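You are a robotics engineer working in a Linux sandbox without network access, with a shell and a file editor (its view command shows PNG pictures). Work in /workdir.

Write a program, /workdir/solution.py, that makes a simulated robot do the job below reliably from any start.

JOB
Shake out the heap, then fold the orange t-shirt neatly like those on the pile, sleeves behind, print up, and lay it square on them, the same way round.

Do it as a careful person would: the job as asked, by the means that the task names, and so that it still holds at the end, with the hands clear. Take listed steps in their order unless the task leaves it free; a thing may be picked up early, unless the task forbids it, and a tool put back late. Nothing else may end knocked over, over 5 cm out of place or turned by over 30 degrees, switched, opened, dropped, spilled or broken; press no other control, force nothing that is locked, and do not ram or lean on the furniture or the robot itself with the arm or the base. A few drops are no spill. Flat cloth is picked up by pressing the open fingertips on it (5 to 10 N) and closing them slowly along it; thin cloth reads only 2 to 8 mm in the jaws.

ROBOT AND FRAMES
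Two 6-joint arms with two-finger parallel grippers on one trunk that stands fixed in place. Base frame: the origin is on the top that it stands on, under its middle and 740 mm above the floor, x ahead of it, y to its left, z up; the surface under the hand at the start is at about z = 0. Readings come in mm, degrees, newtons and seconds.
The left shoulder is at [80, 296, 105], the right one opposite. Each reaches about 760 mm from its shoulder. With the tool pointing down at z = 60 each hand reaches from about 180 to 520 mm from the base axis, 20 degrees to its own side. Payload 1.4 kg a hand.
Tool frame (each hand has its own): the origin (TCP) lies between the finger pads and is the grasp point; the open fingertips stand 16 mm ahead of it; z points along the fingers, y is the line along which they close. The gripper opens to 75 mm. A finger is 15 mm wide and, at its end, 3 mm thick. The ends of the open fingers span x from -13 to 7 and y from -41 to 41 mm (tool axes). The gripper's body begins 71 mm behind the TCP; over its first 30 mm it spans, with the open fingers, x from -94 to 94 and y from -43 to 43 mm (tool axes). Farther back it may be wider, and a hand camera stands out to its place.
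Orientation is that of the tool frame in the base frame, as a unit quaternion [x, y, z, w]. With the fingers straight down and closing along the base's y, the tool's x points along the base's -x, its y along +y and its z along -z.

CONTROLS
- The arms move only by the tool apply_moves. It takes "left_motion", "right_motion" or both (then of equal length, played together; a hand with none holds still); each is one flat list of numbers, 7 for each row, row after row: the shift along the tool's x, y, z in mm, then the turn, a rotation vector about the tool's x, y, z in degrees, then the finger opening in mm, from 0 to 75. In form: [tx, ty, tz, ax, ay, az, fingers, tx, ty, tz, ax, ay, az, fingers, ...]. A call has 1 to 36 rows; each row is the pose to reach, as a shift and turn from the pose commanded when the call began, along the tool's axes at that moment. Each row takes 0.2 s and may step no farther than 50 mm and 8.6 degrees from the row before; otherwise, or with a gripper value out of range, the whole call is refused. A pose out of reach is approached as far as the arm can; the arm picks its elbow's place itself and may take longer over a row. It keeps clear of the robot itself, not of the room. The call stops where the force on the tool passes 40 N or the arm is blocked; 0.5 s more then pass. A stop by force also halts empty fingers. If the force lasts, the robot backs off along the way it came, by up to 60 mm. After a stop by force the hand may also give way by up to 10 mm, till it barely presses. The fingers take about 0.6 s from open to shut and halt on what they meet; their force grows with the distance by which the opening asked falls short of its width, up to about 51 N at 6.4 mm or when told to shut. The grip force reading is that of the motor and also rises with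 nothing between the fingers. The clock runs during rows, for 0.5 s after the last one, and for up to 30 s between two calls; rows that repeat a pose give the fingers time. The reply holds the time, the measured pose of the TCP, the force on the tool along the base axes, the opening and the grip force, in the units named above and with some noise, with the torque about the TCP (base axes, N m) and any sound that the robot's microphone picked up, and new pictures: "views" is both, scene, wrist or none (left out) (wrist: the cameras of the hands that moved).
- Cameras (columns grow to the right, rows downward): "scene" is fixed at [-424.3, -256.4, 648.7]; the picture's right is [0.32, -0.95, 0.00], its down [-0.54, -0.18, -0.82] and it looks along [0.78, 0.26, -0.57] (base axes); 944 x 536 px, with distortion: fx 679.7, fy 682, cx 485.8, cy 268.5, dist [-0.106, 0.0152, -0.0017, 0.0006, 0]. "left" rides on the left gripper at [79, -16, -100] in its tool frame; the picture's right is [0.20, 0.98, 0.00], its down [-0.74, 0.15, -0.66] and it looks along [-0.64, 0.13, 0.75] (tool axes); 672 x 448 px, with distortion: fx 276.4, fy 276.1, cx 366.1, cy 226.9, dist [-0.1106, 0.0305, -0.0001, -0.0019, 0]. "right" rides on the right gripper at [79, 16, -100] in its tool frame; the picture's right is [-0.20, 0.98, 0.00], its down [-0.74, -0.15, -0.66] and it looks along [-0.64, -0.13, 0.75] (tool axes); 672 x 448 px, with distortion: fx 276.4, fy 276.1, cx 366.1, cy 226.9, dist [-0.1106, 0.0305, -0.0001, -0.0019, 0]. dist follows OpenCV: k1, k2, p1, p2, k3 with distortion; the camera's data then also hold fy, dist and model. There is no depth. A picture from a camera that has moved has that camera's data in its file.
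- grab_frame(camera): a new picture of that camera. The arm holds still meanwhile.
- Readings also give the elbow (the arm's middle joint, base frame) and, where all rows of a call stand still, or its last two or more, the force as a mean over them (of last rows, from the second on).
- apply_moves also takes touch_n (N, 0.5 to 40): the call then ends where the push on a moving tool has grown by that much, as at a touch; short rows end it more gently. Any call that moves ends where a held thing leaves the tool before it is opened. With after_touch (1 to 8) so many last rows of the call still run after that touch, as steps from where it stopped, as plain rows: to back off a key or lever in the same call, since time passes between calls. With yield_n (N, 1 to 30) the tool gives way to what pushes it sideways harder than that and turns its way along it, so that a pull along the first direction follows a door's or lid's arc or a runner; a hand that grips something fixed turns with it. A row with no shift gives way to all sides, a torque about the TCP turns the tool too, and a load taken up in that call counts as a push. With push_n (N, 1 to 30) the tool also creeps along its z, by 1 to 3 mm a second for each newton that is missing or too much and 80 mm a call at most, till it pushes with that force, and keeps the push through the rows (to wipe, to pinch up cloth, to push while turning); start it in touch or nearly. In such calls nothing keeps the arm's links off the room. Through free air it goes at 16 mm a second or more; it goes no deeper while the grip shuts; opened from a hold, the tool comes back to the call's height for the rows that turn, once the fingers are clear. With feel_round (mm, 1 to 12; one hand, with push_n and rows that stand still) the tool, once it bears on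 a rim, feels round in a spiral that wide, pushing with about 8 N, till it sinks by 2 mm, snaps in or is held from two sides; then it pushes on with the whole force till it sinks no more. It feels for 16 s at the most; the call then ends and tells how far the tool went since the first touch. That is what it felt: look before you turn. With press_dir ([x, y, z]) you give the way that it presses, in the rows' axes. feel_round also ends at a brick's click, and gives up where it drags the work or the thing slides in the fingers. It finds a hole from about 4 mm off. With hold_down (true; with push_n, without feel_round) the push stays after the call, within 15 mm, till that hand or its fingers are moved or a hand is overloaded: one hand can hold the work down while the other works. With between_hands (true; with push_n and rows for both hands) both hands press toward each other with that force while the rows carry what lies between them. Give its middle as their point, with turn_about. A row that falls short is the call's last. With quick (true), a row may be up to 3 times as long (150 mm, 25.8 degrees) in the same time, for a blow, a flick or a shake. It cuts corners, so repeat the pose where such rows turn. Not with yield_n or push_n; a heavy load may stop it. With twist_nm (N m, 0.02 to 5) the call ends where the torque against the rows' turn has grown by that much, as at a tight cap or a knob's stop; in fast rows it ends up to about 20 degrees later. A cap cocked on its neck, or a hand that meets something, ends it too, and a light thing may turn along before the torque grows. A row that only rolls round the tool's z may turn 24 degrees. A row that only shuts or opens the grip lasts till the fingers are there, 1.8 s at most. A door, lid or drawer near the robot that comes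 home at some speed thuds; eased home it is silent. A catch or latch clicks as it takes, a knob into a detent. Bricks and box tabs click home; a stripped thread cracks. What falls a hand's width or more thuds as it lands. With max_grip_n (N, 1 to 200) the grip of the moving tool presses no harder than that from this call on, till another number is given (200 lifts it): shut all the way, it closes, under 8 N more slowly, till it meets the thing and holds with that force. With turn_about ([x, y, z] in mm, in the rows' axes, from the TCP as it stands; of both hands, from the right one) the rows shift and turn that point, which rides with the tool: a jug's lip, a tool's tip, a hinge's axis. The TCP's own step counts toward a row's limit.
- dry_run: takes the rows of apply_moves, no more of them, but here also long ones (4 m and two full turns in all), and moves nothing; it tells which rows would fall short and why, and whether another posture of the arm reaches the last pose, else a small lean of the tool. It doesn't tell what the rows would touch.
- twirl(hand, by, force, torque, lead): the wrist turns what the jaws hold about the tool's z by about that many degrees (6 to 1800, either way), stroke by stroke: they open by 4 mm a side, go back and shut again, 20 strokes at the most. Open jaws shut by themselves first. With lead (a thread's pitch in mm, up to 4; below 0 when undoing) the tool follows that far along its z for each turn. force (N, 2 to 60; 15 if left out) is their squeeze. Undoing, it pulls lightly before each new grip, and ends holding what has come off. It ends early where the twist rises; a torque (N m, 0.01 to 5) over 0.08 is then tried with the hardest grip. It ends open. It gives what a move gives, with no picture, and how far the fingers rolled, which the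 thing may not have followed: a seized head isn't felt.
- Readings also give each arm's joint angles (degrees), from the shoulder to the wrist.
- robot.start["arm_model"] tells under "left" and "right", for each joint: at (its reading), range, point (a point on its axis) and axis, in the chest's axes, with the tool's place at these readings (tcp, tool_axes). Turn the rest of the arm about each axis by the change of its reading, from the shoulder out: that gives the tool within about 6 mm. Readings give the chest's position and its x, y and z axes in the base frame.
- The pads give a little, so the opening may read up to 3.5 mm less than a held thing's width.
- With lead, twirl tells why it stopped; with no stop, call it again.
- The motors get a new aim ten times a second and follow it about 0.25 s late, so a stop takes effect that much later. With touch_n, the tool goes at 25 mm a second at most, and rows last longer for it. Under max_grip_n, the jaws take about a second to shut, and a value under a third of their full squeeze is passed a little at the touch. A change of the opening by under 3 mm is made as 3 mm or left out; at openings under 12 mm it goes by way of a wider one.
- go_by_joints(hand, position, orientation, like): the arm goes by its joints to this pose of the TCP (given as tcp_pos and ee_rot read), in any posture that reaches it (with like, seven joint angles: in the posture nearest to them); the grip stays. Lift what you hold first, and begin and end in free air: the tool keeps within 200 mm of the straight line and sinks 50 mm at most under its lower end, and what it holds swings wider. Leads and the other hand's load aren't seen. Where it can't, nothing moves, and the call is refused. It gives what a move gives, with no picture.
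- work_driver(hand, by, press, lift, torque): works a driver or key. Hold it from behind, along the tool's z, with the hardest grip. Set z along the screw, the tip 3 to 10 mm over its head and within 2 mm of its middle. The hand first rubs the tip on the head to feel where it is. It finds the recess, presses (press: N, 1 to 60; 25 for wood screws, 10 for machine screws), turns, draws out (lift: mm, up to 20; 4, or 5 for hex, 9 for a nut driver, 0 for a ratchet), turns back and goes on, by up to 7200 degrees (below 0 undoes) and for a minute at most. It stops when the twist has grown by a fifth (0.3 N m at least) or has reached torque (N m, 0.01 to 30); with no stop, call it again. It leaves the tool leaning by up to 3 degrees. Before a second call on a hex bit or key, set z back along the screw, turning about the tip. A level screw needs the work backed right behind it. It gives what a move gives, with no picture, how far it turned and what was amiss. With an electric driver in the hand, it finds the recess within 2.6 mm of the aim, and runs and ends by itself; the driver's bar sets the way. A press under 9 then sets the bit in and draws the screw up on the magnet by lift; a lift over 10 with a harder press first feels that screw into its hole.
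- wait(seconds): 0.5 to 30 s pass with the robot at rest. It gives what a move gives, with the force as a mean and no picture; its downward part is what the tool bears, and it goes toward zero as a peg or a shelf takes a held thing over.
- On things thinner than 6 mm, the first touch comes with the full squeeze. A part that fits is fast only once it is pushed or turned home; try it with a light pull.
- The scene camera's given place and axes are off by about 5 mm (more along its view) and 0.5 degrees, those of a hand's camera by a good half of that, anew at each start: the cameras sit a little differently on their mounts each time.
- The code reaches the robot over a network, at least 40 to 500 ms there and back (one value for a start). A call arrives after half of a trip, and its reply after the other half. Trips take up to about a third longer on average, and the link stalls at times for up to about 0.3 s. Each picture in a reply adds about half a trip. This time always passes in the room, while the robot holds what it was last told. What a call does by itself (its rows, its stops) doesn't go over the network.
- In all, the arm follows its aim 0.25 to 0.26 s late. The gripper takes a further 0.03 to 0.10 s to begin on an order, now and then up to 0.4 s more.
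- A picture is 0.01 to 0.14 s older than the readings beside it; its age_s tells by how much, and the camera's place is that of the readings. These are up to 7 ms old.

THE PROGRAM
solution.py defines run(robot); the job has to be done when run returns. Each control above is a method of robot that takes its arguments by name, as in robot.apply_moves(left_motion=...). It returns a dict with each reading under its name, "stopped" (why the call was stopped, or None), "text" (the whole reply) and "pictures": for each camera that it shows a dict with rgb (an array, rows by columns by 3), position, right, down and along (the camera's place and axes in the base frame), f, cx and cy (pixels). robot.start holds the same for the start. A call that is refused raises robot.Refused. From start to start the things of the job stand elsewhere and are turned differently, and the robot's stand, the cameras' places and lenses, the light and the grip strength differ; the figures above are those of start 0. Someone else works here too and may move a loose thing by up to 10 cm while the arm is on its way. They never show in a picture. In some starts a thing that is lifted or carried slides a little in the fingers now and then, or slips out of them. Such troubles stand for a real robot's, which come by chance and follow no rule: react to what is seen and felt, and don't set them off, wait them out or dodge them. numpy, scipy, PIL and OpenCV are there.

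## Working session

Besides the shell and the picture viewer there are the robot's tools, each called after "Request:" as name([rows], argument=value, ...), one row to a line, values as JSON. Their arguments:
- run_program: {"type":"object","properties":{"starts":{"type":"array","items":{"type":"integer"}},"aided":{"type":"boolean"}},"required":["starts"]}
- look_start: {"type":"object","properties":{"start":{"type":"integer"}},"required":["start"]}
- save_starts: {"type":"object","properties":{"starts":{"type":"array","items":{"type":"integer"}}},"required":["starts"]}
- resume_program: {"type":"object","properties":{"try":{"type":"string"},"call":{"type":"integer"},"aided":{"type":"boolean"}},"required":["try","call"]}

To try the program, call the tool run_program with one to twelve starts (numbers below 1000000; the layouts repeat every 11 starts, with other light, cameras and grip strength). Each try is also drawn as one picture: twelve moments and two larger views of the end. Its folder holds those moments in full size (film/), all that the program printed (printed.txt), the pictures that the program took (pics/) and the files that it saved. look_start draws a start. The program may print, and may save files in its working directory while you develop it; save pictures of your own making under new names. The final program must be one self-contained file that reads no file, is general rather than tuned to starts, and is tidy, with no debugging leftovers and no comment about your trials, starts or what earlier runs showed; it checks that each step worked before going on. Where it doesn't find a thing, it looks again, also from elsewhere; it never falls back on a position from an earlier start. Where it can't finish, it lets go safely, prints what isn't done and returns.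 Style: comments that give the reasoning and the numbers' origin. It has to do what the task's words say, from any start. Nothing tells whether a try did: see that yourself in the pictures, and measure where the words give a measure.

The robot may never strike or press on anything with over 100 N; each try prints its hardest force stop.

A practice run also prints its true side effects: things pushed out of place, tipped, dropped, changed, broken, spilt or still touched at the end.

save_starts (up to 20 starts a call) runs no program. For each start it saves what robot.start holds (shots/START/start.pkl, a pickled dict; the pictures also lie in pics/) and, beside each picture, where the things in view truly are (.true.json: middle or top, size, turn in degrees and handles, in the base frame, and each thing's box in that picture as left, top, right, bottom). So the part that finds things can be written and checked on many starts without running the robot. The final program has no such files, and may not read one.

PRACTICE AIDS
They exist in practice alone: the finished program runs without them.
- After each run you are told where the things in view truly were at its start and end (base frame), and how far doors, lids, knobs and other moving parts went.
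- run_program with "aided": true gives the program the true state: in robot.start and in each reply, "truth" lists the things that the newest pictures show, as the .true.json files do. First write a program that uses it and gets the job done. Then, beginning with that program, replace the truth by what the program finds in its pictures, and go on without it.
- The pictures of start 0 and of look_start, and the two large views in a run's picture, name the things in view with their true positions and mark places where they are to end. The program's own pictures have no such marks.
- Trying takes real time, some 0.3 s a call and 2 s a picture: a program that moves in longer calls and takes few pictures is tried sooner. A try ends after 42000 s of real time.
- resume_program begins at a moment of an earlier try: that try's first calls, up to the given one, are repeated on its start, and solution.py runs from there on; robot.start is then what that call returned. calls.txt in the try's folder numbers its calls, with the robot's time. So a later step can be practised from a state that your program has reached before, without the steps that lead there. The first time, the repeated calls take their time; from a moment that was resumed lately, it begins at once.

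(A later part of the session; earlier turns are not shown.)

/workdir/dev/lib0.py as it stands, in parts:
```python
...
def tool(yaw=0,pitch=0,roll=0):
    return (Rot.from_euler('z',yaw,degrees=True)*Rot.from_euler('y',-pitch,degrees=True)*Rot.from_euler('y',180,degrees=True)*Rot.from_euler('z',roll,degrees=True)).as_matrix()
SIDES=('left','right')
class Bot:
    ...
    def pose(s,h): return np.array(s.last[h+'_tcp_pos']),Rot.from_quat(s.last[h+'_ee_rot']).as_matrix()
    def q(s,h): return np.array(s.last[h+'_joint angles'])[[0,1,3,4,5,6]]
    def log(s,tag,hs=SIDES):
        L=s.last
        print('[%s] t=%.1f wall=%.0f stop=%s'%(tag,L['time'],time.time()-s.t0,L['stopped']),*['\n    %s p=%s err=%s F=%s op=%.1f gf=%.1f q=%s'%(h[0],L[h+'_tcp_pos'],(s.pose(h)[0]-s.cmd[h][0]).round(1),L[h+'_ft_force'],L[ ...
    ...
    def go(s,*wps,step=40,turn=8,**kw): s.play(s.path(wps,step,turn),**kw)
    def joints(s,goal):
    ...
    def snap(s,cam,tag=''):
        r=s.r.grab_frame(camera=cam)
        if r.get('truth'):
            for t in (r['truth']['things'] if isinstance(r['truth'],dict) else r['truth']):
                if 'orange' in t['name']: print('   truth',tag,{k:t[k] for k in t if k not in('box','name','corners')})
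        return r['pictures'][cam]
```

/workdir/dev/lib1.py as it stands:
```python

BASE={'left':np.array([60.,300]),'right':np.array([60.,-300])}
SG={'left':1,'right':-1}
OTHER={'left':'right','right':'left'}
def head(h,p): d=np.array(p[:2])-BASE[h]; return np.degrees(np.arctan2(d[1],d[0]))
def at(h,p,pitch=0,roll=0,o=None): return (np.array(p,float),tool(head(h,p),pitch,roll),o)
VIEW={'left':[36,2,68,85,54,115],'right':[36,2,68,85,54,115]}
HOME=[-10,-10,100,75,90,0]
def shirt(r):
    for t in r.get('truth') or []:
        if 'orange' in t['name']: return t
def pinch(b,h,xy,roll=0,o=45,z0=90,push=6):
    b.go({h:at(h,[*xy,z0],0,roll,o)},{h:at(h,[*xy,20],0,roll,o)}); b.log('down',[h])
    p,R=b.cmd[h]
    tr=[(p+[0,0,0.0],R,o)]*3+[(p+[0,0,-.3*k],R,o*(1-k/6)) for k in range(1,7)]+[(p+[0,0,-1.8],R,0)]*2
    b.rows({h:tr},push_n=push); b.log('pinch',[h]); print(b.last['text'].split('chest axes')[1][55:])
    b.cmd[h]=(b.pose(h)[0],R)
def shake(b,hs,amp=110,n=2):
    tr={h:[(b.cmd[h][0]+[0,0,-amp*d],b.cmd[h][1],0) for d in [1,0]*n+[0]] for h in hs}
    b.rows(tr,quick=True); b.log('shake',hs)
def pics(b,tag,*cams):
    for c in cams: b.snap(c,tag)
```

View /workdir/tmp/a.png

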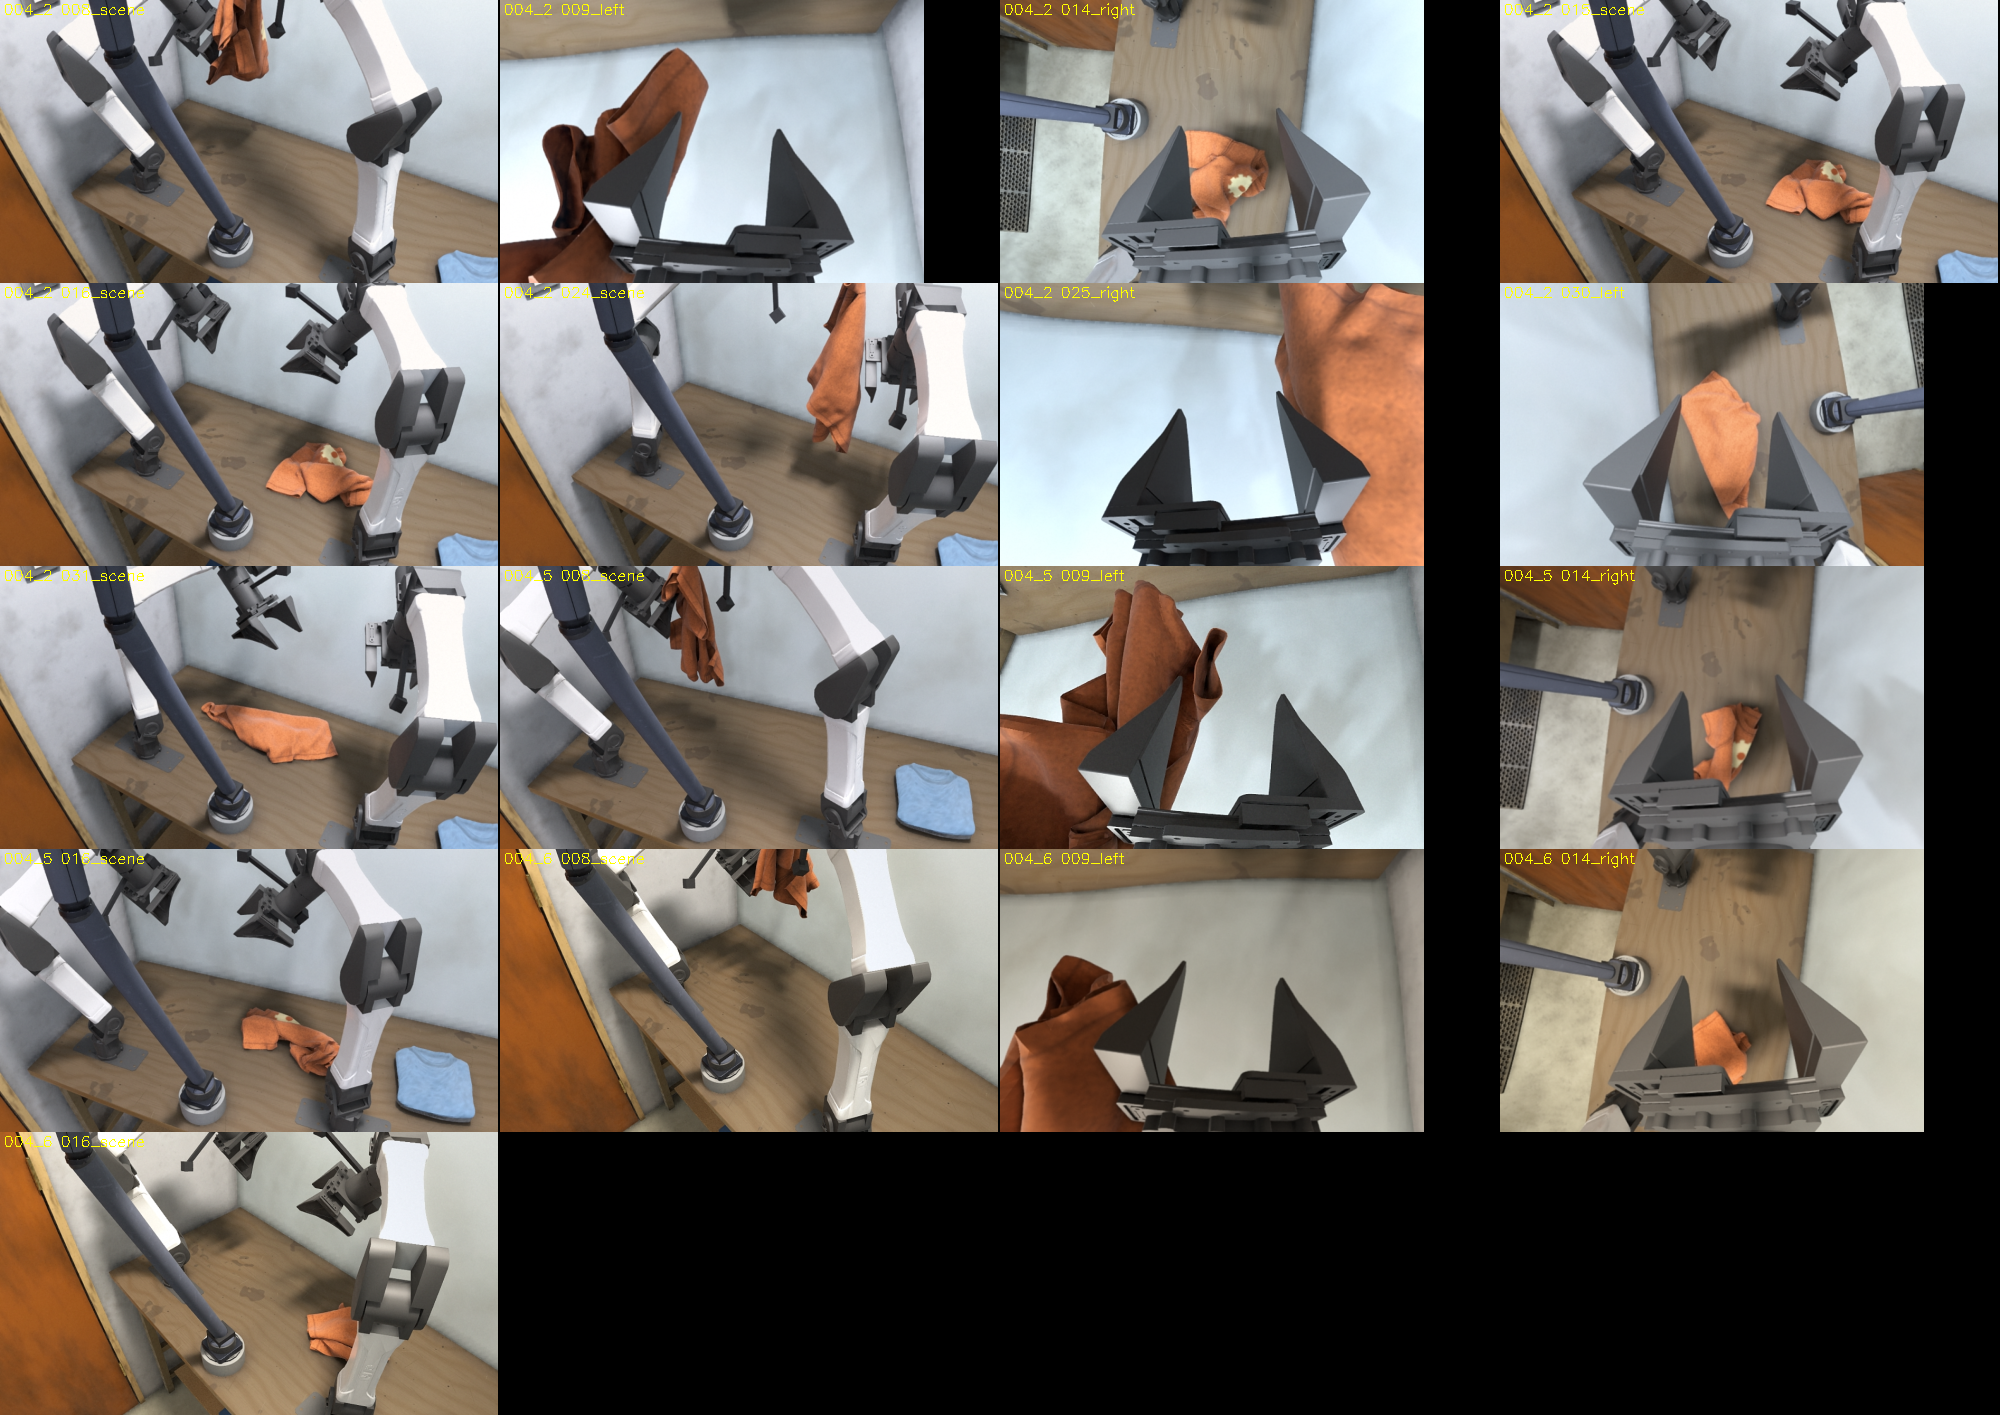

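View /workdir/tmp/b.png

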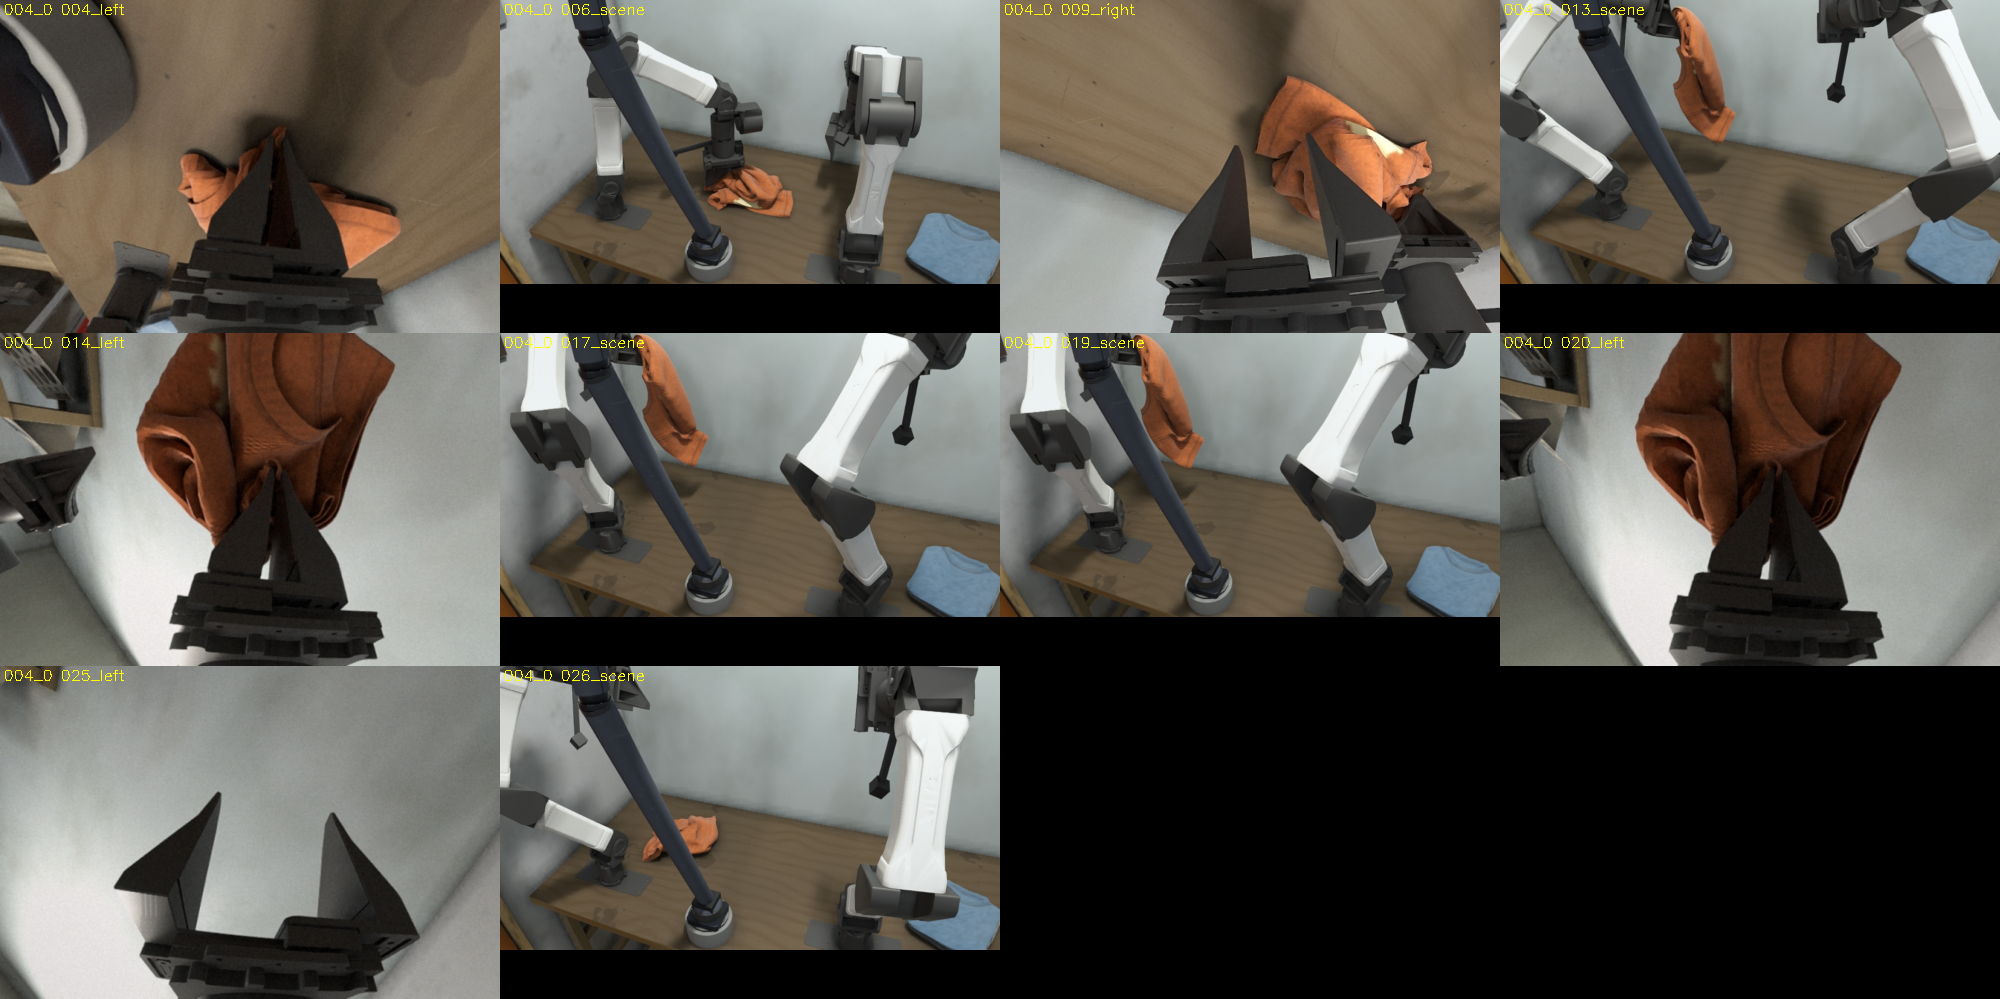

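```bash
cd /workdir; cat > dev/e3.py <<'EOF'
def run(robot):
    b=Bot(robot); rec=[]
    def keep(tag):
        L=b.last
        for h,c in L['pictures'].items():
            if h=='scene': continue
            rec.append(dict(tag=tag,h=h,q=b.q(h),p=b.pose(h)[0],R=b.pose(h)[1],cmd=b.cmd[h],cam={k:v for k,v in c.items()}))
    keep('start')
    def extra(): print('   TEXT:',b.last['text'].split('chest axes')[1].split('\n',1)[1:])
    def jm(goal,tag):
        b.joints(goal)
        b.last=robot.apply_moves(**{h+'_motion':[0,0,0,0,0,0,b.open[h]] for h in goal},views='wrist'); keep(tag); b.log(tag,list(goal)); extra()
    PARK=[-5,-25,95,85,90,0]
    for h in SIDES:
        o=OTHER[h]
        jm({o:PARK},'park')
        jm({h:[36,2,68,85,54,115]},'v480'); jm({h:[35,1,86,74,53,107]},'v400'); jm({h:[42,12,70,80,54,115]},'v2');jm({h:[20,-10,90,85,54,115]},'v3')
        jm({h:[36,2,68,85,54,115]},'v480b')
        jm({h:[50,10,85,80,90,0]},'mid')
        jm({h:[78,7,80,85,130,-115]},'v400x')
        jm({h:[50,10,85,80,90,0]},'mid2')
        s=SG[h]
        for p,pitch,roll in (([200,s*100,110],0,0),([200,0,110],0,60),([300,s*50,110],0,-60),([330,s*100,100],25,0),([180,s*150,100],25,0)):
            b.go({h:at(h,p,pitch,roll,75)},views='wrist'); keep('h'); b.log('hover',[h]); extra()
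    # touch tests
    h='left'
    b.joints({'right':PARK})
    b.go({h:at(h,[350,70,100],25,0,40)},{h:at(h,[350,70,35],25,0,40)}); b.log('pre',[h])
    for z in (25,20,16,12,8,4):
        b.go({h:([350,70,z],)},{h:(),'n':2}); b.log('z%d'%z,[h])
    b.go({h:([350,70,100],)},views='wrist'); keep('h')
    t=b.last['time']; R=tool(-40,0,0); b.last=robot.go_by_joints(hand=h,position=[300,100,110],orientation=list(Rot.from_matrix(R).as_quat())); b.cmd[h]=(np.array([300.,100,110]),R); b.log('gbj %.1f'%(b.last['time']-t),[h]); extra()
    t=b.last['time']; b.last=robot.go_by_joints(hand=h,position=[300,100,110],orientation=list(Rot.from_matrix(R).as_quat())); b.log('gbj %.1f'%(b.last['time']-t),[h]); extra()
    b.go({x:at(x,[250,SG[x]*200,110],0,0,40) for x in SIDES})
    for pitch in (0,15,30):
      for roll in (0,):
        tr={x:[at(x,[250,SG[x]*w,110],pitch,roll,40) for w in range(200,30,-10)] for x in SIDES}; a={}
        for x in SIDES:
            p0,R0=b.cmd[x]; a[x+'_motion']=[float(v) for p,R,o in tr[x] for v in np.r_[R0.T@(p-p0),np.degrees(Rot.from_matrix(R0.T@R).as_rotvec()),o]]
        r=robot.dry_run(**a); print('DRY',pitch,roll,{k:v for k,v in r.items() if k!='pictures'})
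    b.go({x:at(x,[250,SG[x]*60,110],0,0,40) for x in SIDES},step=15); b.log('close'); extra(); print(list(b.last)); b.snap('scene')
    for r in rec: r['cam']['rgb']=cv2.imencode('.png',r['cam']['rgb'])[1]
    pickle.dump(rec,open('rec.pkl','wb'))
EOF
cat dev/lib0.py dev/lib1.py dev/e3.py > solution.py
```

```text
(no output)
```

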